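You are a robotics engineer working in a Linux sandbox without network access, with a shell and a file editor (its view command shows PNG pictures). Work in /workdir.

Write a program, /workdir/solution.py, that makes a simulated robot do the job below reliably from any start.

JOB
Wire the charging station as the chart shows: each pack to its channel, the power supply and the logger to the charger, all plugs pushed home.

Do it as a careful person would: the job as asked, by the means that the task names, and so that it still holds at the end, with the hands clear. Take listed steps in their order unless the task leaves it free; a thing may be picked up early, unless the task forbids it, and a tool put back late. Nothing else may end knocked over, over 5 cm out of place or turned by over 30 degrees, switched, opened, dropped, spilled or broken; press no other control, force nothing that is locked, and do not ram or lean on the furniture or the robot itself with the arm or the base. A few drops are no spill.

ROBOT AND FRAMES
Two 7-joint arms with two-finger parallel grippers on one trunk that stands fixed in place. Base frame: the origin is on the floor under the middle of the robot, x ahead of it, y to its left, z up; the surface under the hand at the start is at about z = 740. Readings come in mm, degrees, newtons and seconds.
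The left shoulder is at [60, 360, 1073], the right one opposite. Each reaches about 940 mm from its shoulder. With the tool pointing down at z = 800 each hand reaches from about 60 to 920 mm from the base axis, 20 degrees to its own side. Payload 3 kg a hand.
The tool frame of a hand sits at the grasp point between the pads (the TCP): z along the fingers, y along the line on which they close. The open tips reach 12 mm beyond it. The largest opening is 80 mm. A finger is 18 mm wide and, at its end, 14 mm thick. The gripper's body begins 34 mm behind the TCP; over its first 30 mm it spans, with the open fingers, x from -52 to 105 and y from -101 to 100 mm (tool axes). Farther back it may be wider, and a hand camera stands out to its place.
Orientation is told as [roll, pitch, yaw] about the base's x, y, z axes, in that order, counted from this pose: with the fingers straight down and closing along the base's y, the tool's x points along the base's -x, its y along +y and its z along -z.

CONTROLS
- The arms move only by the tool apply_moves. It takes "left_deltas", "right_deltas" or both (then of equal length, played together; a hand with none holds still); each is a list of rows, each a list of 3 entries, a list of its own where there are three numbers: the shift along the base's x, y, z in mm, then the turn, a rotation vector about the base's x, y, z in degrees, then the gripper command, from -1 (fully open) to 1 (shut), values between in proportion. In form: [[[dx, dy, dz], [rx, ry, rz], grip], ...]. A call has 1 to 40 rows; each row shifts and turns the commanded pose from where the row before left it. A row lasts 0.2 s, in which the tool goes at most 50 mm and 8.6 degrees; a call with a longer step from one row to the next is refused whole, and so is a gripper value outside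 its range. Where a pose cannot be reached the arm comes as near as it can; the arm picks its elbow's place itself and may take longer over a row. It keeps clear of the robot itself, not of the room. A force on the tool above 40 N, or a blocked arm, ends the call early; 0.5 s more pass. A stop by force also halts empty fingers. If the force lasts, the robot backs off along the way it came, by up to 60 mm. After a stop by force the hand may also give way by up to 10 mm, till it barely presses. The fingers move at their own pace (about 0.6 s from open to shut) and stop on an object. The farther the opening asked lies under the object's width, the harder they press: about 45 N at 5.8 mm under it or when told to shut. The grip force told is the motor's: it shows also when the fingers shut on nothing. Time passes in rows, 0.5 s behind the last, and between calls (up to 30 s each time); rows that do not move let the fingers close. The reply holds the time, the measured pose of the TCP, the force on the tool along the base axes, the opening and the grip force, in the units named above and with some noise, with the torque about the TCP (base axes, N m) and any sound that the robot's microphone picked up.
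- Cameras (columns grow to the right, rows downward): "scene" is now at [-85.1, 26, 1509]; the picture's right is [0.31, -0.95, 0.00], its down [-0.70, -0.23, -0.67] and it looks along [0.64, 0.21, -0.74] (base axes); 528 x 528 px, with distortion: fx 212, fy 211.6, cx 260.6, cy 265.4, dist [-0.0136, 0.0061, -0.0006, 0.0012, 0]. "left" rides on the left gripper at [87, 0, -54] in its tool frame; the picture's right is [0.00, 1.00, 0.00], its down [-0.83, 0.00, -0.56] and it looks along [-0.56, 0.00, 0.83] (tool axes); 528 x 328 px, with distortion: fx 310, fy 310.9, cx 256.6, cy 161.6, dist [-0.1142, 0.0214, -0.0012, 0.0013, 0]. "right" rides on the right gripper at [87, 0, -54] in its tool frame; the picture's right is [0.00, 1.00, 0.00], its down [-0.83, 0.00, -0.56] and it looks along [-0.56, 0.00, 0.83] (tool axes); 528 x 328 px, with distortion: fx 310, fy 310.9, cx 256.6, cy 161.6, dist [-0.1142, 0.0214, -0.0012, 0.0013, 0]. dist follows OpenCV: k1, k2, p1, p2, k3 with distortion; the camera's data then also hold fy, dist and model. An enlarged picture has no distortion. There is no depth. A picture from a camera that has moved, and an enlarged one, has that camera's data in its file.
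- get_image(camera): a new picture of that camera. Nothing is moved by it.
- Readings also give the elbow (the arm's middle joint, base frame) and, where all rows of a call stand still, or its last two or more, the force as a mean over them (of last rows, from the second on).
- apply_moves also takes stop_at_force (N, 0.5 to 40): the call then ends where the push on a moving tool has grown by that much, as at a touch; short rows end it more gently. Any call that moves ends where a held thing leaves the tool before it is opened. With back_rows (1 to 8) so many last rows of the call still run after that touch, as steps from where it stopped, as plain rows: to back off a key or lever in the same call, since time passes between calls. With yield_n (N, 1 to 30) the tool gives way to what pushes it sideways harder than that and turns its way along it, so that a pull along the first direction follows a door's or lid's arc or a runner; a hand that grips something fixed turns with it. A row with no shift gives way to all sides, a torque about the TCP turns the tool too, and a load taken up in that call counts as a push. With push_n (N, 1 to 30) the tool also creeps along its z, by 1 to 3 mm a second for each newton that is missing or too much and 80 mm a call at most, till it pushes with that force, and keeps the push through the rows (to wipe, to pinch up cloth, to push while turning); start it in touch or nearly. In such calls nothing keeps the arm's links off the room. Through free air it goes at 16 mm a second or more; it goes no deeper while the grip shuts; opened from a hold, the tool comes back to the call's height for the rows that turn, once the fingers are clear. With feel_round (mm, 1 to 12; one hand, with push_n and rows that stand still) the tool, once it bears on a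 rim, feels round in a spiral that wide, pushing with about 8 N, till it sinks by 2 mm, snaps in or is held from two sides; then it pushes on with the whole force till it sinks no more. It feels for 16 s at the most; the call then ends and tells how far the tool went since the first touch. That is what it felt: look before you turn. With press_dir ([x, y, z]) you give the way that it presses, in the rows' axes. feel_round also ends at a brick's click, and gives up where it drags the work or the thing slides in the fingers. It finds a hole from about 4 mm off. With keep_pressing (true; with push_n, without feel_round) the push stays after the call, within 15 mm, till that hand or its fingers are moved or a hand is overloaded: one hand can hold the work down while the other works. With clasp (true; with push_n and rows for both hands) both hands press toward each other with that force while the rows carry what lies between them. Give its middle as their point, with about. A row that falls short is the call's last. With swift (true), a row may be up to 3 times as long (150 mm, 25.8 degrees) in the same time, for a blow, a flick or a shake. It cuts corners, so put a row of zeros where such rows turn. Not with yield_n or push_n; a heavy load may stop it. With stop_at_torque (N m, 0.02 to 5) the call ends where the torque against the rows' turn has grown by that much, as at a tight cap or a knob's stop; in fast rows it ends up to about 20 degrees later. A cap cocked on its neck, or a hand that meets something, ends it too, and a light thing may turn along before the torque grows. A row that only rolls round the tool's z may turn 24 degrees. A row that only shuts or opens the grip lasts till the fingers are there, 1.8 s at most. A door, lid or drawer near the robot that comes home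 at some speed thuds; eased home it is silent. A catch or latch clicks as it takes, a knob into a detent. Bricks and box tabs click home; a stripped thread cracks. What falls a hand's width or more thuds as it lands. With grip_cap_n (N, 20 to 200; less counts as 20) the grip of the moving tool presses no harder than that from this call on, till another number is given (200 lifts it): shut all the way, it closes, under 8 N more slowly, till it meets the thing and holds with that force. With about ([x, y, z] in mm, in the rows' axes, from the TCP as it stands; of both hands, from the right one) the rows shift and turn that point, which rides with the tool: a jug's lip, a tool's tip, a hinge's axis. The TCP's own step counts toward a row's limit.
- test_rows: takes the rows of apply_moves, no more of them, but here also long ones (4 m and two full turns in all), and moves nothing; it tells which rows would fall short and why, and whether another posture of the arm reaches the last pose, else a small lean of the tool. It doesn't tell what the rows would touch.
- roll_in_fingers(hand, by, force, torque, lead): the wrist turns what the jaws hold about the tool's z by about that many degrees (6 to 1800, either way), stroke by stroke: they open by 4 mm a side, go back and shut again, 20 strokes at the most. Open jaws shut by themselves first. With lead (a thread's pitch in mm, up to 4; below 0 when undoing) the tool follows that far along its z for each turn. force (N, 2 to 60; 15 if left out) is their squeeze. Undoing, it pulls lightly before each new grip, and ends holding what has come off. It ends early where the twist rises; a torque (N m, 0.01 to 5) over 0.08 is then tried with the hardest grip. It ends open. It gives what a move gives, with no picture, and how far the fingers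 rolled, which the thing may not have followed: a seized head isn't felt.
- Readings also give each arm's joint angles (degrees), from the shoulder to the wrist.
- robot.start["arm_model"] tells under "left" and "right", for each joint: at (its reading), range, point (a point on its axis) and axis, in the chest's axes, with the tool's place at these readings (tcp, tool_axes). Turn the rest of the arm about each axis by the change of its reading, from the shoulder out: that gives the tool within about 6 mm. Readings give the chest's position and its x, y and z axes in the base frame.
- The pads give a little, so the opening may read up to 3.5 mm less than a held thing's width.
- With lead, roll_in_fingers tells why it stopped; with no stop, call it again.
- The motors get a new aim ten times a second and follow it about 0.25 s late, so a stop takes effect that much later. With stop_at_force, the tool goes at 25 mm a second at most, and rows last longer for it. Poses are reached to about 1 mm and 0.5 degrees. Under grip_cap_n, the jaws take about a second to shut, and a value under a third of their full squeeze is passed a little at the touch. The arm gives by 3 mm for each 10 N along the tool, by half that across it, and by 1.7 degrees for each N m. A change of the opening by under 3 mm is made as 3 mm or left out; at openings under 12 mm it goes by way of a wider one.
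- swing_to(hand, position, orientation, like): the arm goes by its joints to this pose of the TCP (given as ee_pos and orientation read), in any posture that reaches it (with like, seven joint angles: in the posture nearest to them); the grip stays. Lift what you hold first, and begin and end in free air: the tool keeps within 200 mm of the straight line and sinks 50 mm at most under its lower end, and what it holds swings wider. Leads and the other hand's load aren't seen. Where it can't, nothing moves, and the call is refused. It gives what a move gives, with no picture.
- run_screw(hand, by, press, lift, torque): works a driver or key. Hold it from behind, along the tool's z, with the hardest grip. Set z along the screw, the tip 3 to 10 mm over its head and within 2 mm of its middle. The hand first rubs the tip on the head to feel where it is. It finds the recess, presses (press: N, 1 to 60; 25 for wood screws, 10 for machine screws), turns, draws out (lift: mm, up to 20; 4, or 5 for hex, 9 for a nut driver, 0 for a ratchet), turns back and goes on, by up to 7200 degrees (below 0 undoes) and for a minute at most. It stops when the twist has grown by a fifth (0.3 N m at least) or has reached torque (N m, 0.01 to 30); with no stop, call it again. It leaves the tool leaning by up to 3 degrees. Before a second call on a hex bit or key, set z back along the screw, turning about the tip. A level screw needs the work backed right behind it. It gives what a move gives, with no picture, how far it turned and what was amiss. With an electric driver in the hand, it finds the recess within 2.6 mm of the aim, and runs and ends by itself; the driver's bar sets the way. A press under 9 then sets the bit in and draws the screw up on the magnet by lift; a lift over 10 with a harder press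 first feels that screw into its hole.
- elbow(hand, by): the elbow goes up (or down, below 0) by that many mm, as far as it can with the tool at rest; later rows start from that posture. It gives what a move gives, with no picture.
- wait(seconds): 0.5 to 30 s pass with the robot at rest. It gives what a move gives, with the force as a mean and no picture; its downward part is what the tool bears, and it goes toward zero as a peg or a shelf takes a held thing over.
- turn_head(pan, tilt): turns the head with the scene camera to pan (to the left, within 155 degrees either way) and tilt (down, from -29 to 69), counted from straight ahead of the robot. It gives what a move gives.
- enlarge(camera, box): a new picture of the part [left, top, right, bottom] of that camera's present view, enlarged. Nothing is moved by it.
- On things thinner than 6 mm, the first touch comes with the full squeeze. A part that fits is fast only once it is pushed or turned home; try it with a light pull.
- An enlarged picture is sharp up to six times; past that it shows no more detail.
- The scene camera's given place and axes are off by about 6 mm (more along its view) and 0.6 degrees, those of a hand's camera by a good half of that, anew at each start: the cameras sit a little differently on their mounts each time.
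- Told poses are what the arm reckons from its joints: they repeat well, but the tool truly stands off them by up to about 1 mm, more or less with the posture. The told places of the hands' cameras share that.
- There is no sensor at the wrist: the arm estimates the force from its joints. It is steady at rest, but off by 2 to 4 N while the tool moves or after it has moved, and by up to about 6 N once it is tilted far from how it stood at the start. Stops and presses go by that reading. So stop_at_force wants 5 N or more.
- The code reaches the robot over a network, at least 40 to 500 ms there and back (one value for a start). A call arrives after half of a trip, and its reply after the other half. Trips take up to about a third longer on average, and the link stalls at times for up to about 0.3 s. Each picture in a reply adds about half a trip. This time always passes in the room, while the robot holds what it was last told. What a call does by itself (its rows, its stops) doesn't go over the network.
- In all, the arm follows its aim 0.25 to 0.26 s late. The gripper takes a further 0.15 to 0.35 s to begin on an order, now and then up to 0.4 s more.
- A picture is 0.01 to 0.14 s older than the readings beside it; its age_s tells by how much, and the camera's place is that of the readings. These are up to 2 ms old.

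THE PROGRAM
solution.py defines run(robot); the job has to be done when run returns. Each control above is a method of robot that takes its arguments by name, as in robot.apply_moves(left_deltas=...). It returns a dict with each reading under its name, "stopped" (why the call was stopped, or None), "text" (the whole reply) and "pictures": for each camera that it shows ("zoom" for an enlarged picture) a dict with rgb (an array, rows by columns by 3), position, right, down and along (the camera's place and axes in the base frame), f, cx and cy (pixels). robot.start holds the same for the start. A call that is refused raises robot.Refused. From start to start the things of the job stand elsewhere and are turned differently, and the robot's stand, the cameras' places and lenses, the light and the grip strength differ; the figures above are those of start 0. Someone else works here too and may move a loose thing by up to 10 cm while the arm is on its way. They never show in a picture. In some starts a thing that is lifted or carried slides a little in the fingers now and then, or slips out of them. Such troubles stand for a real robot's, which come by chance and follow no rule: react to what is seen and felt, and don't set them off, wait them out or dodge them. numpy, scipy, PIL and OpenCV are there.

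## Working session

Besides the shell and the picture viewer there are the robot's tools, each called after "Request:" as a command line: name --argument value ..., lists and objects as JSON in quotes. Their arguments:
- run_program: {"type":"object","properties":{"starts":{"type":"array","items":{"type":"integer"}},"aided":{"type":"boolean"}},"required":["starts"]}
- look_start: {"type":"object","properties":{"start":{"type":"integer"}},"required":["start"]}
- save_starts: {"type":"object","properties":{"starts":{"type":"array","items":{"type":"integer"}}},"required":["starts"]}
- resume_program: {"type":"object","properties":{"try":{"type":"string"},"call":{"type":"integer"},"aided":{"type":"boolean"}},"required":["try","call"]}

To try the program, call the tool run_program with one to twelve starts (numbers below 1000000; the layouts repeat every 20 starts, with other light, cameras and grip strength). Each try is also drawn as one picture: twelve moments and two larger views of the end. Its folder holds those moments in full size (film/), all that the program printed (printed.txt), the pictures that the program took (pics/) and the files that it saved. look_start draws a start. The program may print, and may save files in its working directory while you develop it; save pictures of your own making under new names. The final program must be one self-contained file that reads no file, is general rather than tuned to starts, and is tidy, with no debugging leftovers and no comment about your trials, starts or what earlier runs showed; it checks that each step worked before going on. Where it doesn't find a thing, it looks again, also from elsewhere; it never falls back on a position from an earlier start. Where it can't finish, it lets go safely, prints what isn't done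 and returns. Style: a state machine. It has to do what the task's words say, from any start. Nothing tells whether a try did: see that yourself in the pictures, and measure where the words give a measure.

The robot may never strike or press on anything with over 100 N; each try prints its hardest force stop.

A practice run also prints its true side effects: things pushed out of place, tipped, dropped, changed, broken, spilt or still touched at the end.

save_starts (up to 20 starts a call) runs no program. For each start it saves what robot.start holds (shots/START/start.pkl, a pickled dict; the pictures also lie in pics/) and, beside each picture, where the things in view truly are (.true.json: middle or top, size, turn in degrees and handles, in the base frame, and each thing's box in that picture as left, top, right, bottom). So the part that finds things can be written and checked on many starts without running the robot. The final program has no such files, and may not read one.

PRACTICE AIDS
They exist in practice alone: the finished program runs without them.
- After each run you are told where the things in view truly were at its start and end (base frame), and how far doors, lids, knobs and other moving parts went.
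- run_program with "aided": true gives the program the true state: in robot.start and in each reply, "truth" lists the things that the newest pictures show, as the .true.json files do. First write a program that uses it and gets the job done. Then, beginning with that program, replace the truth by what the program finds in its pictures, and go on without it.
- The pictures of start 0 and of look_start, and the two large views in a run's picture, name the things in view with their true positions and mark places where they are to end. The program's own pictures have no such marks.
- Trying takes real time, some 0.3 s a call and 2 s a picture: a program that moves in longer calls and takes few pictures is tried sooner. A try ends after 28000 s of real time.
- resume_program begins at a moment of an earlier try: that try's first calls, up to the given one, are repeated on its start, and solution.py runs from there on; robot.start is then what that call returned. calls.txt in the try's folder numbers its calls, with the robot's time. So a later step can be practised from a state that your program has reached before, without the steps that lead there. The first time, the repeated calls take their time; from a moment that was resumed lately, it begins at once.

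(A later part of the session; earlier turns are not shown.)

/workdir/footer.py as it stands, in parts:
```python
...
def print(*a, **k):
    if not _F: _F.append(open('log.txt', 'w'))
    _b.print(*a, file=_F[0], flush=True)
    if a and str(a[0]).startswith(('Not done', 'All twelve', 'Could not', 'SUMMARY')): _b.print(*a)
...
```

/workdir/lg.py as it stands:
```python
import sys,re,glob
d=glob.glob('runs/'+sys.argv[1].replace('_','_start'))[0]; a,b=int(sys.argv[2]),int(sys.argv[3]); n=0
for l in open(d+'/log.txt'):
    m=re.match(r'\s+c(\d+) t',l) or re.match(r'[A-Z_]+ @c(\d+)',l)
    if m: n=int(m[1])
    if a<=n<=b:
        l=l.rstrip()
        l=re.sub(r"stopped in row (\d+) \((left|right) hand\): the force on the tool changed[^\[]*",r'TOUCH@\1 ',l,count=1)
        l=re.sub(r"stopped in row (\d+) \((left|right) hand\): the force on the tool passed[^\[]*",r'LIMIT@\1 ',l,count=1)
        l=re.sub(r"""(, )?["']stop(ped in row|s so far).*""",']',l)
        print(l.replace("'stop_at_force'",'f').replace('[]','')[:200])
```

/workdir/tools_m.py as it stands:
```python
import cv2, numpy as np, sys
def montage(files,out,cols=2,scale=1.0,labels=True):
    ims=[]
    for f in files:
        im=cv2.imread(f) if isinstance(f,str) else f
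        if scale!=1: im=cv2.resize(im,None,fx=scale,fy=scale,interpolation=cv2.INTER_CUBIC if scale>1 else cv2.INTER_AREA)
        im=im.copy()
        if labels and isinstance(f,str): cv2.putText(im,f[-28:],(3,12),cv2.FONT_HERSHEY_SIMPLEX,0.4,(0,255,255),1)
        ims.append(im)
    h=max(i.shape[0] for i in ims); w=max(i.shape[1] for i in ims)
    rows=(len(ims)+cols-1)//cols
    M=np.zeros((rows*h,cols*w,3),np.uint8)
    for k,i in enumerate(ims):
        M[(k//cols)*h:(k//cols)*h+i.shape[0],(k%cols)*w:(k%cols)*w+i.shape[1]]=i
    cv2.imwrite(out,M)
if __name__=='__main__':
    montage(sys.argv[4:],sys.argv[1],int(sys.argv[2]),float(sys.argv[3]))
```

View /workdir/tmp/m.png

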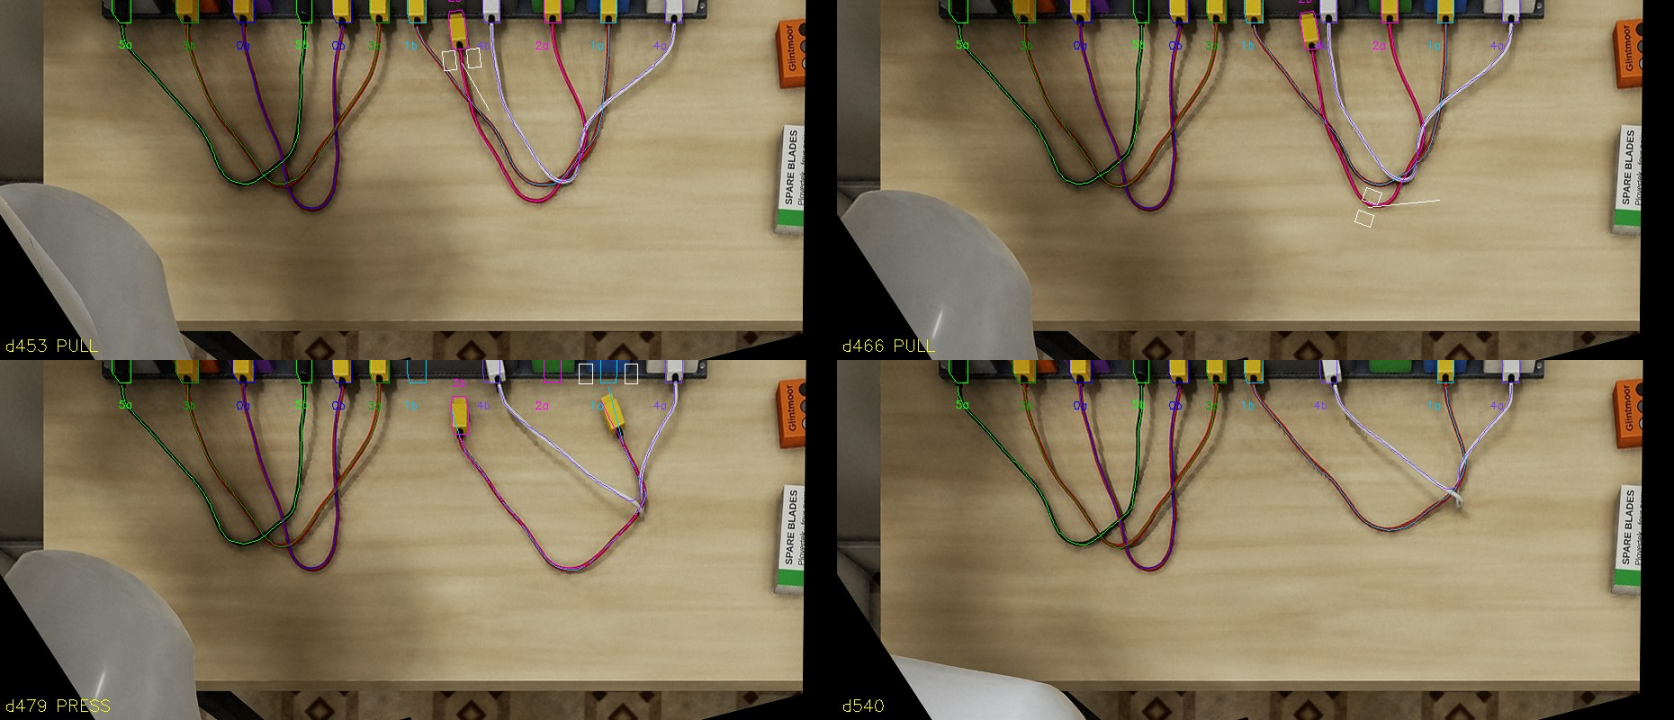

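```bash
cd /workdir; cat > t26.py <<'E'
import re,glob,sys,numpy as np
np.set_printoptions(precision=0,suppress=True)
for d in sorted(sum([glob.glob(f'runs/{r}_start*') for r in sys.argv[2:]],[])):
    T=open(d+'/log.txt').read(); parts=re.split(r'(?m)^CHOOSE @c',T)[1:]
    for a,b in zip(parts,parts[1:]):
        m=re.search(r'-> (\w\w) (\w+) '+sys.argv[1]+r' goal \d+ \w+ cost (\S+) \[(.*?)\] yaw (\S+) tilt \S+ open (\d+) \[(.*?)\]',a)
        if not m or '\n'+sys.argv[1]+' @' not in a: continue
        pos=lambda s:(lambda k:k and np.array(k[1].split(','),float))(re.search(m[1]+r':\((.*?)\)',s))
        p0,p1=pos(a),pos(b); g,e=(np.array(m[i].split(),float)[:2] for i in (4,7))
        sec=a[a.index('\n'+sys.argv[1]+' @'):]; H=re.findall(r'n\d+ \[(.*?)\].*? w (\S+)',sec.split('SURVEY')[0])
        last=np.array(H[-1][0].split(),float)[:2]
        print(d[5:],'c'+a.split()[0],m[1],m[2][0],'yaw',m[5],'w',H[0][1],H[-2][1] if len(H)>1 else '','at',g,'plan',e-g,'hand',last-g,'plug',p0,'moved',None if p0 is None or p1 is None else (p1-p0),'POP'*('pop' in sec),'STOP'*('above 40' in a or 'stops so far' in sec and False))
E
python3 t26.py PULL 017 020 023 | cut -c1-170
```

```text
017_start61 c168 3a y yaw -44 w 2.2 2.2 at [-101. -242.] plan [-38.  98.] hand [-40.  99.] plug [ -27. -335.  -51.] moved [-27. 114.   9.]  
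017_start61 c204 1a y yaw 21 w 2.5 2.5 at [-83. 134.] plan [-91.  52.] hand [-92.  53.] plug [-33. 154.  22.] moved [-62.  25.  22.]  
017_start61 c217 5a b yaw -24 w 2.2 2.2 at [-58. 157.] plan [-60.   0.] hand [-60.   0.] plug [-33. 111. -64.] moved [-28.  32.  33.]  
017_start61 c282 5a b yaw 15 w 2.9 2.9 at [-58.  99.] plan [-69.  40.] hand [-71.  39.] plug [-20. 112.  24.] moved [-48.  43.   0.]  
017_start62 c169 5a b yaw 21 w 2.5 2.5 at [-160.   48.] plan [-56. -22.] hand [-57. -24.] plug [-122.   63.   21.] moved [-53. -27.  -8.]  
017_start62 c182 0b y yaw -3 w 2.2 2.2 at [-76. 192.] plan [-60.   3.] hand [-60.   4.] plug [-36. 192.   1.] moved [-32. -43. -36.]  
017_start63 c100 4a w yaw 3 w 2.2 2.2 at [-187.  -77.] plan [-74.  29.] hand [-76.  31.] plug [-109.  -75.    0.] moved [-70.  22.  -2.]  
017_start63 c291 5a b yaw -1 w 2.6 2.6 at [-48.  98.] plan [-80.   0.] hand [-81.  -2.] plug [ -8.  87. -17.] moved [-17.  -9.  19.]  
017_start64 c206 1b y yaw 33 w 2.2 2.2 at [-169. -225.] plan [-59.  -8.] hand [-28.  -3.] plug [-138. -209.   27.] moved [-23.  -4.  -2.]  
017_start64 c219 1b y yaw 27 w 2.2 2.2 at [-199. -231.] plan [-60.   0.] hand [-60.   0.] plug [-161. -213.   25.] moved [-51.   8.   8.]  
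017_start65 c225 1b y yaw -36 w 2.4 2.4 at [ -73. -265.] plan [-44.  95.] hand [-42.  92.] plug [ -33. -305.  -41.] moved [13. 82. 27.]  
017_start66 c212 3a y yaw -2 w 2.7 2.5 at [-190. -180.] plan [-52. -30.] hand [-53. -30.] plug [-127. -178.    3.] moved [-36. -53. -23.]  
017_start66 c384 4a w yaw 58 w 2.0 2.0 at [-123.  -70.] plan [-17.  36.] hand [-15.  35.] plug [-100.  -41.   51.] moved [-20.  36.  13.]  
017_start66 c428 0a y yaw -4 w 2.2 2.2 at [ -65. -200.] plan [-70.  39.] hand [-71.  40.] plug [ -19. -211.  -11.] moved [ 2. 19.  5.]  
017_start66 c441 0a y yaw 8 w 2.5 2.5 at [ -94. -190.] plan [-57.  18.] hand [-57.  16.] plug [ -17. -192.   -6.] moved [  0. -10.  -6.]  
017_start66 c460 0a y yaw -6 w 2.2 2.2 at [ -51. -195.] plan [-80.   9.] hand [-81.  10.] plug [ -17. -202.  -12.] moved [ -6. -31. -12.]  
017_start66 c486 0b y yaw -50 w 2.5 2.5 at [-198. -208.] plan [ 21. -77.] hand [ 20. -76.] plug [-16. -88.  17.] moved [-45.  -7.   9.]  
017_start66 c512 0a y yaw 1 w 2.3 2.3 at [-174. -252.] plan [-80.   0.] hand [-1. -0.] plug [ -18. -235.  -16.] moved [ 1.  0. -1.]  
017_start66 c599 3a y yaw -5 w 2.3 2.3 at [ -92. -210.] plan [-70.  40.] hand [-70.  39.] plug [ -13. -234.  157.] moved [ -18.   61. -130.] POP 
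017_start66 c637 3a y yaw 22 w 2.9 2.5 at [ -60. -198.] plan [-105.    0.] hand [-106.   -1.] plug [ -28. -174.   37.] moved [-102.  -36.  -69.] POP 
017_start66 c675 3a y yaw 82 w 2.3 2.2 at [-108. -226.] plan [-52.  30.] hand [-50.  29.] plug [ -91. -205.    1.] moved [-62.  -3. -41.] POP 
017_start66 c730 0a y yaw -49 w 2.5 2.3 at [-178. -256.] plan [ 96. -43.] hand [ 98. -40.] plug [ -51. -106.   12.] moved [-8.  8. 22.]  
017_start66 c786 4a w yaw 82 w 2.5 2.5 at [-190. -204.] plan [ 12. -38.] hand [ 12. -40.] plug [-15. -80.  62.] moved [-15.  -7.   2.]  
017_start66 c798 4a w yaw 9 w 2.5 2.5 at [-164. -189.] plan [-17.  36.] hand [-17.  36.] plug [-30. -87.  64.] moved [-70.  18. -15.]  
017_start66 c844 4a w yaw 20 w 2.3 2.3 at [-188. -194.] plan [-74. -75.] hand [-40. -37.] plug [-100.  -68.   50.] moved None  
017_start66 c871 4a w yaw 32 w 2.2 2.2 at [-196. -234.] plan [-91. -53.] hand [-87. -53.] plug None moved None  
017_start67 c199 3b y yaw -54 w 2.5 2.5 at [-186. -136.] plan [-92.  51.] hand [-92.  52.] plug [-129. -193.  -39.] moved [-128.   38.  -46.]  
017_start67 c280 1b y yaw -20 w 2.5 2.5 at [-71. 132.] plan [-75.  74.] hand [-73.  71.] plug [-25. 118. -15.] moved [-53.  87.  27.]  
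017_start68 c170 5b b yaw -32 w 2.4 2.4 at [-82.  81.] plan [-68.  42.] hand [-69.  41.] plug [-15.  37. -31.] moved [-10.   9.  -1.]  
017_start68 c183 5b b yaw -36 w 2.2 2.2 at [-104.   98.] plan [-52.  30.] hand [-53.  31.] plug [-25.  46. -32.] moved [-33.  19.   7.]  
017_start68 c244 1b y yaw -4 w 2.6 2.6 at [-138. -255.] plan [-80.   6.] hand [-82.   6.] plug [ -75. -257.   -2.] moved [-72.  13.   6.]  
017_start70 c109 5a b yaw -13 w 2.4 2.4 at [-228.   70.] plan [-32.  24.] hand [-31.  25.] plug [-80.  43.  -7.] moved [-36.  11. -10.]  
017_start70 c153 4a w yaw -42 w 2.7 2.7 at [-97.  23.] plan [-69. -40.] hand [-70. -40.] plug [-44. -26. -40.] moved [-51. -32.   0.]  
017_start70 c305 0b y yaw 46 w 2.4 2.4 at [-215. -143.] plan [-13. -38.] hand [-12. -37.] plug [-44. -96.  16.] moved [ -23.   -5. -194.]  
017_start70 c421 1a y yaw -52 w 2.7 2.7 at [-214. -164.] plan [ 49. -63.] hand [ 51. -62.] plug [ -20. -120.  -13.] moved [2. 6. 3.]  
017_start71 c105 4b w yaw 32 w 2.7 2.7 at [-72. -62.] plan [-43. -67.] hand [-41. -65.] plug [-17. -34.  22.] moved [ -4. -45.  -4.]  
017_start71 c205 2b y yaw -19 w 2.1 2.1 at [-164.  266.] plan [-60.  -6.] hand [-61.  -5.] plug [-132.  257.  -14.] moved [-56. -16.  -8.]  
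017_start71 c254 1a y yaw -42 w 2.5 2.5 at [ -91. -126.] plan [-40.   0.] hand [-40.   0.] plug [ -15. -207.  -48.] moved [-15.  23.  10.]  
017_start71 c266 1a y yaw -2 w 2.5 2.3 at [-196.  -99.] plan [-34. -73.] hand [-35. -71.] plug [ -30. -184.  -38.] moved [-3.  5. 37.]  
017_start71 c279 1a y yaw -2 w 2.3 2.3 at [ -66. -178.] plan [-37. -15.] hand [-37. -14.] plug [ -33. -179.   -1.] moved [ -4. -23. -16.]  
017_start72 c147 5a b yaw -39 w 2.6 2.6 at [-86.  83.] plan [-46.  94.] hand [-46.  93.] plug [ -1.   8. -29.] moved None POP 
017_start73 c154 3b y yaw -30 w 2.3 2.3 at [-192. -145.] plan [-45.  66.] hand [-44.  66.] plug [-122. -181.  -30.] moved [-15.  83.  29.]  
017_start73 c193 3a y yaw -56 w 2.2 2.1 at [-152. -166.] plan [-60.   0.] hand [-60.  -1.] plug [-129. -196.  -50.] moved [-58.  -9. -30.]  
017_start73 c257 5a b yaw -37 w 2.6 2.6 at [-82.  90.] plan [-69.  40.] hand [-70.  39.] plug [-17.  32. -41.] moved [-45.  45.  22.]  
017_start73 c314 5a b yaw 4 w 2.0 2.0 at [-49.  90.] plan [-60.   7.] hand [-61.   8.] plug [-16. 101.  19.] moved [ 0. 10.  3.]  
017_start73 c352 1b y yaw -45 w 2.6 2.6 at [ -88. -222.] plan [-69.  40.] hand [-71.  39.] plug [  -8. -338.  -63.] moved [-35.  98.  18.] POP 
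020_start74 c234 0b y yaw 46 w 2.7 2.7 at [-98. 253.] plan [-105.    0.] hand [-105.    0.] plug [-52. 314.  55.] moved [-86.  -3.  17.]  
020_start75 c229 5a b yaw -35 w 2.3 2.3 at [-84.  93.] plan [-69.  40.] hand [-66.  39.] plug [-21.  39. -39.] moved [-31.  28.  13.]  
020_start76 c59 4b w yaw 51 w 2.2 2.2 at [-100. -108.] plan [-91.  52.] hand [-93.  53.] plug [-34. -29.  46.] moved [-37.  28.   6.]  
020_start76 c216 3a y yaw 52 w 2.2 2.2 at [-109.  232.] plan [-34. -72.] hand [-31. -71.] plug [-66. 305.  60.] moved [-16. -83. -11.]  
020_start76 c245 2a y yaw 5 w 2.2 2.2 at [-198. -221.] plan [-91. -52.] hand [-45. -27.] plug [-121. -208.   16.] moved [-48. -23.  -1.]  
020_start78 c228 5b b yaw -6 w 2.1 2.1 at [-49.  90.] plan [-52.  31.] hand [-53.  31.] plug [-16.  86.  -1.] moved [-55.  32.   9.]  
020_start80 c121 3b y yaw 15 w 3.0 3.0 at [-102. -114.] plan [-69.  40.] hand [-70.  41.] plug [ -56. -118.   -6.] moved [-60.  42.   4.]  
020_start80 c134 3b y yaw 20 w 3.0 3.0 at [-163.  -77.] plan [-44. -95.] hand [-42. -92.] plug [-116.  -76.   -2.] moved [-13. -80. -12.]  
020_start80 c195 1b y yaw 15 w 2.2 2.4 at [-168.  271.] plan [-91.  52.] hand [-92.  53.] plug [-47. 305.  19.] moved [-73.  38. -25.]  
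020_start80 c208 4b w yaw -33 w 2.2 2.2 at [-176.  -70.] plan [-43.  68.] hand [-40.  65.] plug [ -19. -142.  -18.] moved [-28.  47.   0.]  
020_start80 c253 4b w yaw -25 w 2.4 2.2 at [-178.  -11.] plan [-44. -95.] hand [-30. -58.] plug [-47. -95. -18.] moved [-15.   5.  24.]  
020_start80 c267 4b w yaw 23 w 2.2 2.2 at [-229.  -71.] plan [53. 60.] hand [55. 60.] plug [-62. -90.   6.] moved [ 16.  -4. -11.]  
020_start80 c290 3b y yaw -54 w 2.4 2.4 at [-217. -150.] plan [ 47. -64.] hand [ 45. -65.] plug [ -42. -120.  -38.] moved [ 8. 10. 63.]  
020_start80 c303 3b y yaw -82 w 2.4 2.4 at [-176. -248.] plan [ 33. -50.] hand [ 33. -51.] plug [ -34. -110.   25.] moved [-21. -20.  11.]  
020_start80 c316 3b y yaw -56 w 2.4 2.2 at [-149. -295.] plan [-34.  72.] hand [-35.  70.] plug [ -55. -130.   36.] moved [ 8. 14. -3.]  
020_start80 c329 3b y yaw 86 w 2.2 2.2 at [-161. -257.] plan [ 14. -37.] hand [ 14. -39.] plug [ -47. -116.   33.] moved [-16. -18.  12.]  
020_start80 c374 4b w yaw -0 w 2.2 2.2 at [-96. -79.] plan [-69. -40.] hand [-70. -40.] plug [-37. -78. -14.] moved [-45. -57.   0.]  
020_start81 c89 4b w yaw 44 w 2.4 2.4 at [-94. -97.] plan [-69.  40.] hand [-71.  40.] plug [-32. -35.  44.] moved [-60.  35.  25.]  
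020_start81 c118 2b y yaw 24 w 2.1 0.0 at [-77. 136.] plan [-91.  52.] hand [-20.  12.] plug [-33. 155.  24.] moved [ 11.   5. -17.]  
020_start81 c387 5a b yaw -24 w 3.7 3.5 at [-88.  70.] plan [-35.  72.] hand [-4. -5.] plug None moved None  
020_start81 c403 5a b yaw -31 w 2.7 2.7 at [-148.  108.] plan [-22.  33.] hand [-6.  4.] plug [-44.  73.  -7.] moved [19. 23. 14.]  
020_start81 c416 5a b yaw -27 w 3.4 3.4 at [-97.  98.] plan [-71.  37.] hand [-5. -6.] plug [-25.  96.   7.] moved [-2. -4. -4.]  
020_start81 c432 5a b yaw -20 w 2.4 2.4 at [-70.  91.] plan [-69.  40.] hand [-72.  40.] plug [-27.  92.   3.] moved [-46.  44.   0.]  
020_start81 c669 2b y yaw -78 w 2.4 2.4 at [-164.  195.] plan [ 9. 39.] hand [ 8. 39.] plug [-32.  21. -57.] moved [ 5.  1. -7.]  
020_start81 c837 2b y yaw 87 w 2.6 2.6 at [-144.  196.] plan [-24.  32.] hand [-23.  32.] plug [-26.   5. -59.] moved [-3. 11. 12.]  
020_start81 c849 2b y yaw -83 w 2.4 2.4 at [-156.  213.] plan [-4. 40.] hand [-4. 40.] plug [-29.  16. -47.] moved [ -1.   4. -12.]  
020_start81 c861 2b y yaw -50 w 2.4 2.4 at [-150.  205.] plan [-17. -36.] hand [-15. -36.] plug [-30.  20. -59.] moved [-2. -5.  1.]  
020_start82 c207 5a b yaw 24 w 2.1 2.1 at [-173.   50.] plan [-55. -24.] hand [-57. -22.] plug [-127.   69.   22.] moved [-50. -26.  -8.]  
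020_start83 c205 4b w yaw 55 w 2.3 2.3 at [-119. -109.] plan [-40.   0.] hand [-40.   1.] plug [-48.  -4.  57.] moved [-22. -24.  -3.]  
020_start83 c252 1b y yaw -23 w 2.7 2.7 at [ -89. -214.] plan [-74.  31.] hand [-72.  29.] plug [ -35. -285.  -65.] moved [ 23. -26.  -7.]  
020_start83 c265 1b y yaw -17 w 2.5 2.5 at [ -60. -234.] plan [-69.  40.] hand [-72.  39.] plug [ -12. -311.  -72.] moved [-41.  70.  23.]  
020_start86 c240 4a w yaw 54 w 2.3 2.3 at [-122. -116.] plan [-40.   0.] hand [-40.   1.] plug [-48.  -3.  59.] moved [-24. -24.  -3.]  
020_start86 c432 5b b yaw 61 w 2.6 2.6 at [-136.  272.] plan [-17.  36.] hand [-17.  37.] plug [-111.  299.   26.] moved [ -48. -152. -117.] POP 
020_start86 c733 1b y yaw -32 w 7.3 6.9 at [-80.  -2.] plan [-44.  95.] hand [-43.  94.] plug [-31. -47. -44.] moved None  
020_start86 c765 1b y yaw -49 w 6.9 6.3 at [-97.  14.] plan [ -1. 105.] hand [ -2. 106.] plug [-59. -42. -36.] moved [26. 99.  6.]  
020_start86 c781 1b y yaw -30 w 6.9 6.6 at [-79.  87.] plan [-46.  66.] hand [-44.  66.] plug [-33.  57. -30.] moved [-8. 12.  2.]  
020_start86 c797 2a y yaw -8 w 6.9 6.3 at [-79. -76.] plan [-44.  95.] hand [-47.  92.] plug [-17. -74.   7.] moved [ -2. -28. -10.]  
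020_start86 c873 1b y yaw -33 w 7.3 6.6 at [-86.  74.] plan [-56.  89.] hand [-56.  89.] plug [-50.  55. -29.] moved [-20.  22.  -5.]  
020_start86 c889 2b y yaw -15 w 2.3 2.3 at [ -73. -163.] plan [-60.  86.] hand [-60.  86.] plug [ -45. -180.  -30.] moved [-53. 114.  57.]  
020_start86 c1180 4a w yaw 60 w 2.3 2.3 at [-163.  -68.] plan [-17.  36.] hand [-17.  36.] plug [-144.  -40.   56.] moved [ 31. -33. -31.]  
020_start86 c1263 4a w yaw 30 w 3.0 3.3 at [-155.  -95.] plan [-80.  -8.] hand [-81.  -8.] plug [-113.  -73.   25.] moved [-40. -36. -22.]  
020_start87 c236 0a y yaw -29 w 2.5 2.5 at [-205. -164.] plan [-91. -52.] hand [-92. -53.] plug [-129. -192.  -17.] moved [-82. -45. -10.]  
020_start87 c314 2a y yaw -30 w 2.5 2.5 at [ -70. -224.] plan [-42.  43.] hand [-42.  40.] plug [ -13. -300.  -54.] moved [-14.  76.  26.]  
020_start87 c394 1a y yaw -22 w 2.2 2.2 at [-67. 142.] plan [-54.  59.] hand [-52.  58.] plug [-16. 121. -20.] moved [-40.  91.  47.]  
023_start70 c116 5a b yaw -13 w 2.2 2.2 at [-234.   72.] plan [-31.  25.] hand [-31.  24.] plug [-80.  42.  -7.] moved [-35.  13. -12.]  
023_start70 c152 4a w yaw -37 w 2.4 2.4 at [-84.   4.] plan [-32.  24.] hand [-32.  25.] plug [-45. -24. -33.] moved [-4. 17. 14.]  
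023_start70 c235 5b b yaw -34 w 2.4 2.4 at [-156.  -47.] plan [-59.  10.] hand [-60.  12.] plug [-127.  -65.  -31.] moved [-54.  13.   1.]  
023_start70 c442 1b y yaw -30 w 2.7 2.7 at [-68.  71.] plan [-44. -95.] hand [-46. -92.] plug [-16.  36. -34.] moved [-68. -72. -18.]  
023_start70 c522 3a y yaw 1 w 2.4 2.4 at [-78. -65.] plan [-54. -27.] hand [-53. -27.] plug [-16. -65.  -1.] moved [-33.  -5.  15.]  
023_start70 c572 5b b yaw -19 w 2.7 2.7 at [-51.  95.] plan [-58.  55.] hand [-60.  57.] plug [-18.  82. -16.] moved [-54.  74.  34.]  
023_start75 c204 5b b yaw -44 w 2.9 2.9 at [-83.  79.] plan [-38.  98.] hand [-35.  99.] plug [-44.  27. -47.] moved [ 26. 126.  42.]  
023_start75 c365 3a y yaw -18 w 2.5 2.5 at [-69.  59.] plan [-34. -72.] hand [-35. -71.] plug [-17.  24. -32.] moved [-40. -63. -15.]  
023_start75 c381 3a y yaw -46 w 2.5 2.5 at [-101.   13.] plan [-80.   0.] hand [-81.  -0.] plug [-57. -39. -47.] moved [-91.   8. -24.]  
023_start75 c453 2b y yaw 5 w 2.3 2.3 at [-48. -63.] plan [-52. -30.] hand [-52. -31.] plug [-15. -59.   6.] moved [ -1. -16.   2.]  
023_start75 c466 2b y yaw 71 w 2.7 2.7 at [-209. -140.] plan [  9. -80.] hand [ 11. -80.] plug [-16. -75.   8.] moved [-27.  13.  -7.] POP 
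023_start86 c235 2b y yaw -0 w 2.6 2.6 at [-207. -180.] plan [-91. -52.] hand [-41. -22.] plug [-127. -181.   -3.] moved [-44. -22.  11.]  
023_start86 c379 3a y yaw -28 w 2.3 2.0 at [-85.  63.] plan [-91. -52.] hand [-92. -54.] plug [-19.  18. -33.] moved [-47. -49. -17.]  
023_start86 c395 3a y yaw -45 w 2.6 2.6 at [-100.   14.] plan [-80.   0.] hand [-82.  -2.] plug [-66. -31. -50.] moved [-52.  -7. -16.]  
023_start86 c468 0b y yaw 5 w 2.6 2.6 at [-63. -72.] plan [-60.  -6.] hand [-61.  -5.] plug [-17. -64.  10.] moved [-33.   4.   2.]  
023_start86 c510 5a b yaw 3 w 2.6 2.6 at [-54.  96.] plan [-52.  30.] hand [-53.  31.] plug [-19.  99.   5.] moved [-50.  33.  10.]  
023_start87 c261 3b y yaw -72 w 2.9 2.9 at [-173. -158.] plan [-19.  57.] hand [-18.  56.] plug [ -13. -300.  -51.] moved [-4. 20. -6.]  
023_start87 c286 3b y yaw -32 w 2.5 2.5 at [ -69. -207.] plan [-41.  44.] hand [-41.  41.] plug [ -17. -280.  -57.] moved [ 1. 70. 54.]  
023_start87 c387 1b y yaw -3 w 3.1 3.1 at [-90. 123.] plan [-34.  72.] hand [-15.  29.] plug [-28. 117.  -5.] moved [-13.  38.   7.]  
023_start87 c403 1b y yaw -72 w 2.0 2.0 at [-225.  187.] plan [ 9. 80.] hand [10. 82.] plug [-41. 155.   2.] moved [-7. 10. -9.]  
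023_start87 c416 1b y yaw -46 w 2.0 2.0 at [-203.  217.] plan [-34. -72.] hand [-35. -71.] plug [-48. 165.  -7.] moved [-28.   0.  31.]  
023_start87 c465 0a y yaw 89 w 2.3 2.3 at [-201.  121.] plan [ 32. -73.] hand [ 34. -71.] plug [-13. 163.  48.] moved [ 0. 11. 15.]  
023_start87 c478 0a y yaw -87 w 2.2 2.2 at [-180.   86.] plan [  3. -60.] hand [  1. -61.] plug [-13. 174.  63.] moved [ -4.  -8. -21.]  
023_start87 c504 0a y yaw -34 w 2.5 2.3 at [-171.   36.] plan [ 31. -52.] hand [ 30. -54.] plug [-17. 166.  42.] moved [  2. -11.  -2.]  
023_start87 c896 1b y yaw 55 w 2.3 2.3 at [-192.  165.] plan [35. 99.] hand [32. 99.] plug [ -31.   36. -103.] moved [-53.  11.  -7.]  
023_start87 c909 1b y yaw -59 w 2.3 2.3 at [-196.  169.] plan [-8. 80.] hand [-11.  80.] plug [ -84.   47. -110.] moved [-27.  15.  29.]  
```

```bash
cd /workdir; grep -n "pop\|EXPERIMENT" runs/023_start70/log.txt | cut -c1-60,130-260; python3 show.py 023_87 | cut -c1-200
```

```text
615:EXPERIMENT drop 5
621:   c435 t851.3 l n9 [-35.8  19.6  37.9] y0 p-14.8 w 16.2 so far: 1, the hardest at 40 N']
680:EXPERIMENT drop 2
686:   c484 t965.3 l n8 [-34.1 165.   38.6] y0 p-15.3 w 16.2s so far: 1, the hardest at 40 N']
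722:EXPERIMENT drop 7
728:   c515 t1028.6 l n10 [-36.3 -59.3  37.2] y0 p-15.3 w 16ps so far: 1, the hardest at 40 N']
782:EXPERIMENT drop 3
788:   c559 t1124.1 l n9 [-35.   99.3  38.4] y-0 p-15.0 w 11 so far: 1, the hardest at 40 N']
850:EXPERIMENT drop 8
856:   c606 t1226.5 l n9 [ -35.3 -100.1   38.9] y0 p-15.0 w tops so far: 1, the hardest at 40 N']
c49 0b y PLUG_IN>4 l 0.3 |ok
c65 0a y PLUG_IN>2 l 2.7 SLIDE (pitch -4 z 10) |ok
c83 1a y PLUG_IN>1 l 0.0 |ok
c99 5a b PLUG_IN>0 l 3.0 ENTRY |ok
c118 5b b PLUG_IN>3 l 1.9 |ok
c134 1b y PLUG_IN>5 l 3.9 ENTRY |TAKE: something is in the way of the yellow plug
c147 4a w PLUG_IN>8 l 0.8 |ok
c164 4b w PLUG_IN>11 r 0.0 |ok
c180 2b y PLUG_IN>7 l 3.1 ENTRY |ok
c199 2a y PLUG_IN>9 r 5.3 |ok
c215 1b y PLUG_IN>5 l 9.5 SLIDE ENTRY |TAKE: the fingers did not get a clean hold of the yellow lead
c229 3a y PLUG_IN>6 l 5.9 ENTRY |ok
c248 1b y PLUG_IN>5 l 6.9 ENTRY |TAKE: something is in the way of the yellow plug
c261 3b y PULL>10 r 17.9
c273 1b y PLUG_IN>5 l 9.4 SLIDE ENTRY |TAKE: something is in the way of the yellow plug
c286 3b y PULL>10 r 19.8 ENTRY
c302 3b y PLUG_IN>10 r 4.8 SLIDE |ok
c320 1b y PLUG_IN>5 l 13.4 ENTRY |TAKE: something is in the way of the yellow plug
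c333 1b y PLUG_IN>5 l 13.8 SLIDE ENTRY |TAKE: the fingers did not get a clean hold of the yellow lead
c348 1b y PLUG_IN>5 l 12.9 SLIDE ENTRY (pitch 4 z 10) |TAKE: something is in the way of the yellow plug
c361 1b y PULL>5 l 14.3 ENTRY |PINCH: the fingers did not get a clean hold of the yellow lead
c374 1b y PULL>5 l 17.0 ENTRY |PINCH: the fingers did not get a clean hold of the yellow lead
c387 1b y PULL>5 l 18.5 ENTRY
c403 1b y PULL>5 l 20.7
c416 1b y PULL>5 l 15.9
c429 1b y SHIFT>5 l 10.8 ENTRY |TAKE: something is in the way of the yellow plug
c443 1b y PLUG_IN>5 l 14.2 SLIDE ENTRY |TAKE: something is in the way of the yellow plug |POP@c453
c456 0a y PRESS>2 l 0.0 |PRESS: a yellow plug has come out
c465 0a y PULL>2 l 16.8
c478 0a y PULL>2 l 21.2
c491 0a y PULL>2 l 18.3 |APPROACH: the cord of the yellow plug is not where it was
c497 0a y PULL>2 l 19.5 |APPROACH: the cord of the yellow plug is not where it was
c504 0a y PULL>2 l 20.9
c517 0a y PULL>2 l 22.1 |PINCH: the fingers did not get a clean hold of the yellow lead
c527 0a y PULL>2 l 24.2 |APPROACH: the cord of the yellow plug is not where it was
c533 0a y SHIFT>2 l 17.4 SLIDE |laydown
c549 0a y DRAG>2 l 9.2 SLIDE (pitch 12 z 14)
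c560 0a y PLUG_IN>2 l 8.5 ENTRY |TAKE: something is in the way of the yellow plug
c574 0a y PLUG_IN>2 l 5.9 (pitch 10 z 8) |ok
c590 1b y DRAG>5 l 10.2 SLIDE (pitch 3 z 10)
c601 1b y DRAG>5 l 10.1 SLIDE
c612 1b y SHIFT>5 l 13.8 ENTRY |TAKE: something is in the way of the yellow plug
c626 1b y PULL>5 l 19.8 |PINCH: the fingers did not get a clean hold of the yellow lead
c636 1b y PLUG_IN>5 l 20.7 SLIDE ENTRY |POP@c643 |TAKE: something is in the way of the yellow plug
c649 0a y PRESS>2 l 0.0 |laydown
c670 0a y PLUG_IN>2 l 2.4 (pitch 12 z 10) |ok
c686 1b y DRAG>5 l 16.7 SLIDE
c698 1b y PLUG_IN>5 l 12.9 ENTRY |ok
c800 - b SECURE>0 l 0 |All twelve plugs are home. |POP@c805
c812 1b y DRAG>5 l 8.5 SLIDE (pitch 20 z 10) |DRAG: something is in the way of the yellow plug
c823 1b y DRAG>5 l 12.8 SLIDE |APPROACH: the left hand did not get there
c831 1b y DRAG>5 l 19.2 SLIDE (pitch 20 z 11) |DRAG: something is in the way of the yellow plug
c842 1b y DRAG>5 l 23.8 SLIDE (pitch 20 z 11) |DRAG: something is in the way of the yellow plug
c854 1b y PULL>5 l 26.7 ENTRY |APPROACH: the cord of the yellow plug is not where it was
c860 1b y DRAG>5 l 27.3 SLIDE (pitch 20 z 10) |DRAG: something is in the way of the yellow plug
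c871 1b y PULL>5 l 26.9 ENTRY |APPROACH: the cord of the yellow plug is not where it was
c877 1b y PULL>5 l 29.6 ENTRY |APPROACH: the cord of the yellow plug is not where it was
c883 1b y PULL>5 l 29.6 ENTRY |PINCH: the fingers did not get a clean hold of the yellow lead
c896 1b y PULL>5 l 28.7
c909 1b y PULL>5 l 26.7
c922 1b y PLUG_IN>5 l 5.9 ENTRY (pitch 10 z 8) |ok |All twelve plugs are home. |POP@c947
c954 0a y PULL>2 l 8.0 |PINCH: the fingers did not get a clean hold of the yellow lead
c964 0a y PLUG_IN>2 l 3.8 SLIDE |ok |All twelve plugs are home.
```

```bash
cd /workdir; python3 lg.py 023_87 134 146 | cut -c1-170; python3 lg.py 023_87 215 228 | cut -c1-170;python3 lg.py 023_87 248 260 | cut -c1-170; python3 lg.py 023_87 273 285 | cut -c1-170; python3 - <<'E'
from tools_m import montage
import cv2,glob
d='runs/023_start87/'
ims=[]
for n in (134,215,248,273,320,333):
    s=cv2.imread(d+'d%03d_survey.jpg'%n)[:230,80:480]; s=cv2.resize(s,None,fx=325/230,fy=325/230)
    f=[g for k in range(n,n+7) for g in glob.glob(d+'d%03d_near.jpg'%k)][0]; m=cv2.imread(f)
    import numpy as np
    ims.append(np.hstack([s[:325],m[:325]]))
cv2.imwrite('tmp/m.png',np.vstack(ims))
E
```

```text
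CHOOSE @c134
    rank 1b>5:28.8 2b>7:31.2 4a>8:31.3 2a>10:32.7 4b>11:32.9 3a>6:50.4
    0a:S2 0b:S4 1a:S1 1b:(-62,179,13) 2a:(-132,-188,-10) 2b:(-124,-140,-9) 3a:(-68,-226,10) 3b:(-60,-274,10) 4a:(-27,-126,8) 4b:(-20,-173,7) 5a:S0 5b:S3
    -> 1b yellow PLUG_IN goal 5 left cost 3.9 [-70.1 177.1  14.9] yaw 13 tilt 15 open 29   ENTRY [-1.8  7.8  0. ]
APPROACH @c134
   c135 t243.3 l n10 [-69.5 177.   85.6] y-29 p-7.9 w 29.0 F [-0.2, 0.8, -0.7] J 31 28 -24 125 34 25 -48
   c137 t245.9 l n8 [-70.  176.9  76.6] y13 p-14.8 w 29.0 F [1.0, 2.0, 0.1] J 45 33 -33 128 44 14 -11
    near yellow [-62.7 178.3   6. ] 12 shift [-0.4 -0.6] -2 q 1
TAKE @c138
   c139 t248.4 l n2 [-70.  177.   76.6] y13 p-14.8 w 0.0 F [0.9, 2.0, 0.1] J 45 33 -33 128 44 14 -11
   c140 t252.0 l n15 [-70.7 177.1  27.4] y12 p-15.1 w 0.0 F [1.6, 3.0, -0.5] J 37 39 -24 125 49 9 -17 {f: 8}
   c141 t253.5 l n2 [-70.5 176.9  27.5] y12 p-15.1 w 28.8 F [2.0, 4.7, 0.6] J 37 39 -24 125 49 9 -16
   c142 t254.9 l n8 [-70.1 176.2  26.2] y11 p-15.1 w 28.8 F [1.7, 3.0, 0.9] J 36 39 -23 125 49 8 -17 {f: 8} TOUCH@4 
   c143 t256.0 l n2 [-70.1 176.3  26.2] y11 p-15.1 w 29.0 F [1.9, 2.6, 0.8] J 36 39 -23 125 49 8 -17
TAKE: something is in the way of the yellow plug
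RECOVER @c143
   c144 t259.0 l n12 [-55.5 176.5 199.7] y11 p-0.0 w 29.0 F [-0.5, 0.6, 0.0] J 50 23 -46 117 22 49 2
   c145 t261.7 l n10 [-241.6  444.6  290.6] y0 p-0.0 w 29.0 F [0.3, 0.9, -0.1] J 33 -26 -58 139 -26 58 -8
SURVEY @c145
CHOOSE @c215
    rank 1b>5:33.7 3a>6:36.1 3b>10:41.4
    0a:S2 0b:S4 1a:S1 1b:(-51,145,-1)C 2a:S9 2b:S7 3a:(-68,-226,10)C 3b:(-61,-274,9)C 4a:S8 4b:S11 5a:S0 5b:S3
    -> 1b yellow PLUG_IN goal 5 left cost 9.5 [-62.  145.5  14.9] yaw -1 tilt 15 open 23  SLIDE ENTRY [ 11.6 -20.2   0. ]
APPROACH @c215
   c216 t417.9 l n10 [-62.5 145.6  86.1] y41 p-8.2 w 22.0 F [0.0, 0.5, 0.4] J 15 27 -6 123 -9 25 59
   c218 t420.5 l n8 [-61.5 145.8  76.1] y-1 p-14.8 w 22.0 F [0.2, 0.6, 0.2] J 3 28 4 128 -19 10 24
    near yellow [-51.3 146.8   6. ] 0 shift [-0.2  1.5] 1 q 1
TAKE @c219
   c220 t423.1 l n2 [-61.5 145.5  76.2] y-1 p-14.8 w 0.0 F [0.6, 0.4, 0.2] J 3 28 4 128 -19 10 23
   c221 t427.7 l n20 [-62.3 146.6  27.9] y0 p-15.2 w 0.0 F [0.7, 1.3, 1.0] J 7 35 -0 126 -20 4 26 {f: 8}
   c222 t429.2 l n2 [-62.2 146.4  27.8] y0 p-15.2 w 22.9 F [0.8, 0.8, 0.8] J 7 35 -0 126 -20 4 26
   c223 t431.4 l n8 [-62.  147.1  14.2] y-0 p-14.7 w 22.9 F [0.5, 0.1, 0.8] J 7 37 -0 125 -20 3 26 {f: 8}
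   c224 t432.9 l n2 [-62.1 147.3  14.4] y-0 p-14.7 w 0.0 F [0.8, 0.7, 0.0] J 6 37 -0 125 -20 3 26
TAKE: the fingers did not get a clean hold of the yellow lead
RECOVER @c224
   c225 t434.5 l n2 [-62.  147.   14.5] y-0 p-14.7 w 23.9 F [1.2, -0.2, 0.4] J 7 37 -0 125 -20 3 26
   c226 t437.5 l n12 [-55.5 147.5 200. ] y-0 p-0.1 w 23.9 F [0.2, 0.2, 0.0] J -6 17 15 117 -6 46 12
   c227 t440.6 l n11 [-240.8  444.1  290.1] y0 p-0.3 w 23.9 F [0.6, 0.3, 0.5] J -24 -14 -4 140 -1 53 -27
SURVEY @c227
CHOOSE @c248
    rank 1b>5:14.3 3b>10:14.3
    0a:S2 0b:S4 1a:S1 1b:(-61,195,29) 2a:S9 2b:S7 3a:S6 3b:(-13,-300,-51) 4a:S8 4b:S11 5a:S0 5b:S3
    -> 1b yellow PLUG_IN goal 5 left cost 6.9 [-68.5 190.6  14.9] yaw 29 tilt 15 open 23   ENTRY [-2.9  5.2  0. ]
APPROACH @c248
   c249 t488.4 l n10 [-68.3 190.7  85.9] y-13 p-7.9 w 22.0 F [-0.1, 1.3, 0.4] J -0 26 4 127 -1 20 -9
   c251 t490.9 l n8 [-68.3 190.5  75.8] y29 p-14.9 w 22.0 F [0.3, 1.7, -0.4] J 26 28 -20 130 -1 12 39
    near yellow [-62.4 194.3   6. ] 28 shift [-0.9 -0.2] -1 q 1
TAKE @c252
   c253 t493.4 l n2 [-68.1 190.7  75.9] y29 p-15.4 w 0.0 F [0.5, 1.8, -0.4] J 26 28 -20 130 -1 11 39
   c254 t497.1 l n15 [-69.9 190.9  27.4] y28 p-14.8 w 0.0 F [0.2, 0.4, -0.4] J 23 35 -16 128 1 6 38 {f: 8}
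   c255 t498.5 l n2 [-69.4 190.8  27.6] y28 p-14.8 w 22.9 F [-1.3, 0.4, -0.6] J 23 35 -16 128 1 6 38
   c256 t499.9 l n8 [-69.6 190.5  25.9] y28 p-14.7 w 23.0 F [-0.1, 0.2, -0.1] J 23 36 -16 128 1 6 38 {f: 8} TOUCH@3 
   c257 t500.9 l n2 [-69.8 190.4  27.1] y28 p-14.8 w 23.0 F [0.0, 0.3, -0.4] J 23 35 -16 128 1 6 38
TAKE: something is in the way of the yellow plug
RECOVER @c257
   c258 t503.8 l n11 [-54.5 190.7 199.5] y28 p-0.2 w 23.0 F [-0.2, 0.2, -0.2] J 14 16 -10 118 4 46 30
   c259 t506.6 l n10 [-241.4  443.7  290. ] y0 p-0.0 w 23.0 F [0.5, 0.1, -0.8] J -3 -15 -24 140 -8 54 -22
SURVEY @c259
CHOOSE @c273
    rank 1b>5:14.2 3b>10:14.2
    0a:S2 0b:S4 1a:S1 1b:(-57,176,20) 2a:S9 2b:S7 3a:S6 3b:(-17,-280,-57) 4a:S8 4b:S11 5a:S0 5b:S3
    -> 1b yellow PLUG_IN goal 5 left cost 9.4 [-65.2 175.3  14.9] yaw 4 tilt 15 open 40  SLIDE ENTRY [-0.8 12.   0. ]
APPROACH @c273
   c274 t546.5 l n10 [-65.9 175.2  85.3] y-38 p-8.0 w 40.0 F [1.4, 0.9, 0.3] J 11 26 -4 126 16 22 -46
   c276 t549.1 l n8 [-64.6 175.4  76.4] y4 p-15.1 w 40.0 F [1.4, 1.3, 0.9] J 26 29 -16 129 24 9 -7
    near yellow [-57.  174.1   6. ] 15 shift [-0.2 -1.6] -5 q 1
TAKE @c277
   c278 t551.5 l n2 [-64.7 175.8  76.3] y4 p-15.0 w 0.0 F [1.0, 1.5, 0.5] J 26 29 -16 129 24 9 -7
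   c279 t555.4 l n16 [-65.8 174.2  27.7] y-1 p-15.0 w 0.0 F [1.5, 1.9, 1.0] J 18 35 -8 127 26 4 -14 {f: 8}
   c280 t557.1 l n2 [-65.8 174.4  27.6] y-1 p-15.0 w 40.0 F [1.7, 2.9, 1.2] J 18 35 -8 127 26 4 -14
   c281 t558.5 l n8 [-64.6 174.2  25.8] y-1 p-15.0 w 40.0 F [1.3, 2.1, 1.4] J 18 36 -8 127 26 4 -14 {f: 8} TOUCH@3 
   c282 t559.5 l n2 [-64.6 174.3  25.9] y-1 p-15.0 w 40.0 F [1.2, 2.1, 1.2] J 18 36 -8 127 26 4 -14
TAKE: something is in the way of the yellow plug
RECOVER @c282
   c283 t562.4 l n11 [-55.2 174.3 200.4] y-1 p-0.3 w 40.0 F [-0.4, 0.6, 0.2] J 28 17 -23 118 9 46 -1
   c284 t565.0 l n10 [-241.4  444.7  289.7] y0 p0.3 w 40.0 F [0.6, 0.1, -1.5] J 13 -17 -40 140 -13 55 -17
SURVEY @c284
```

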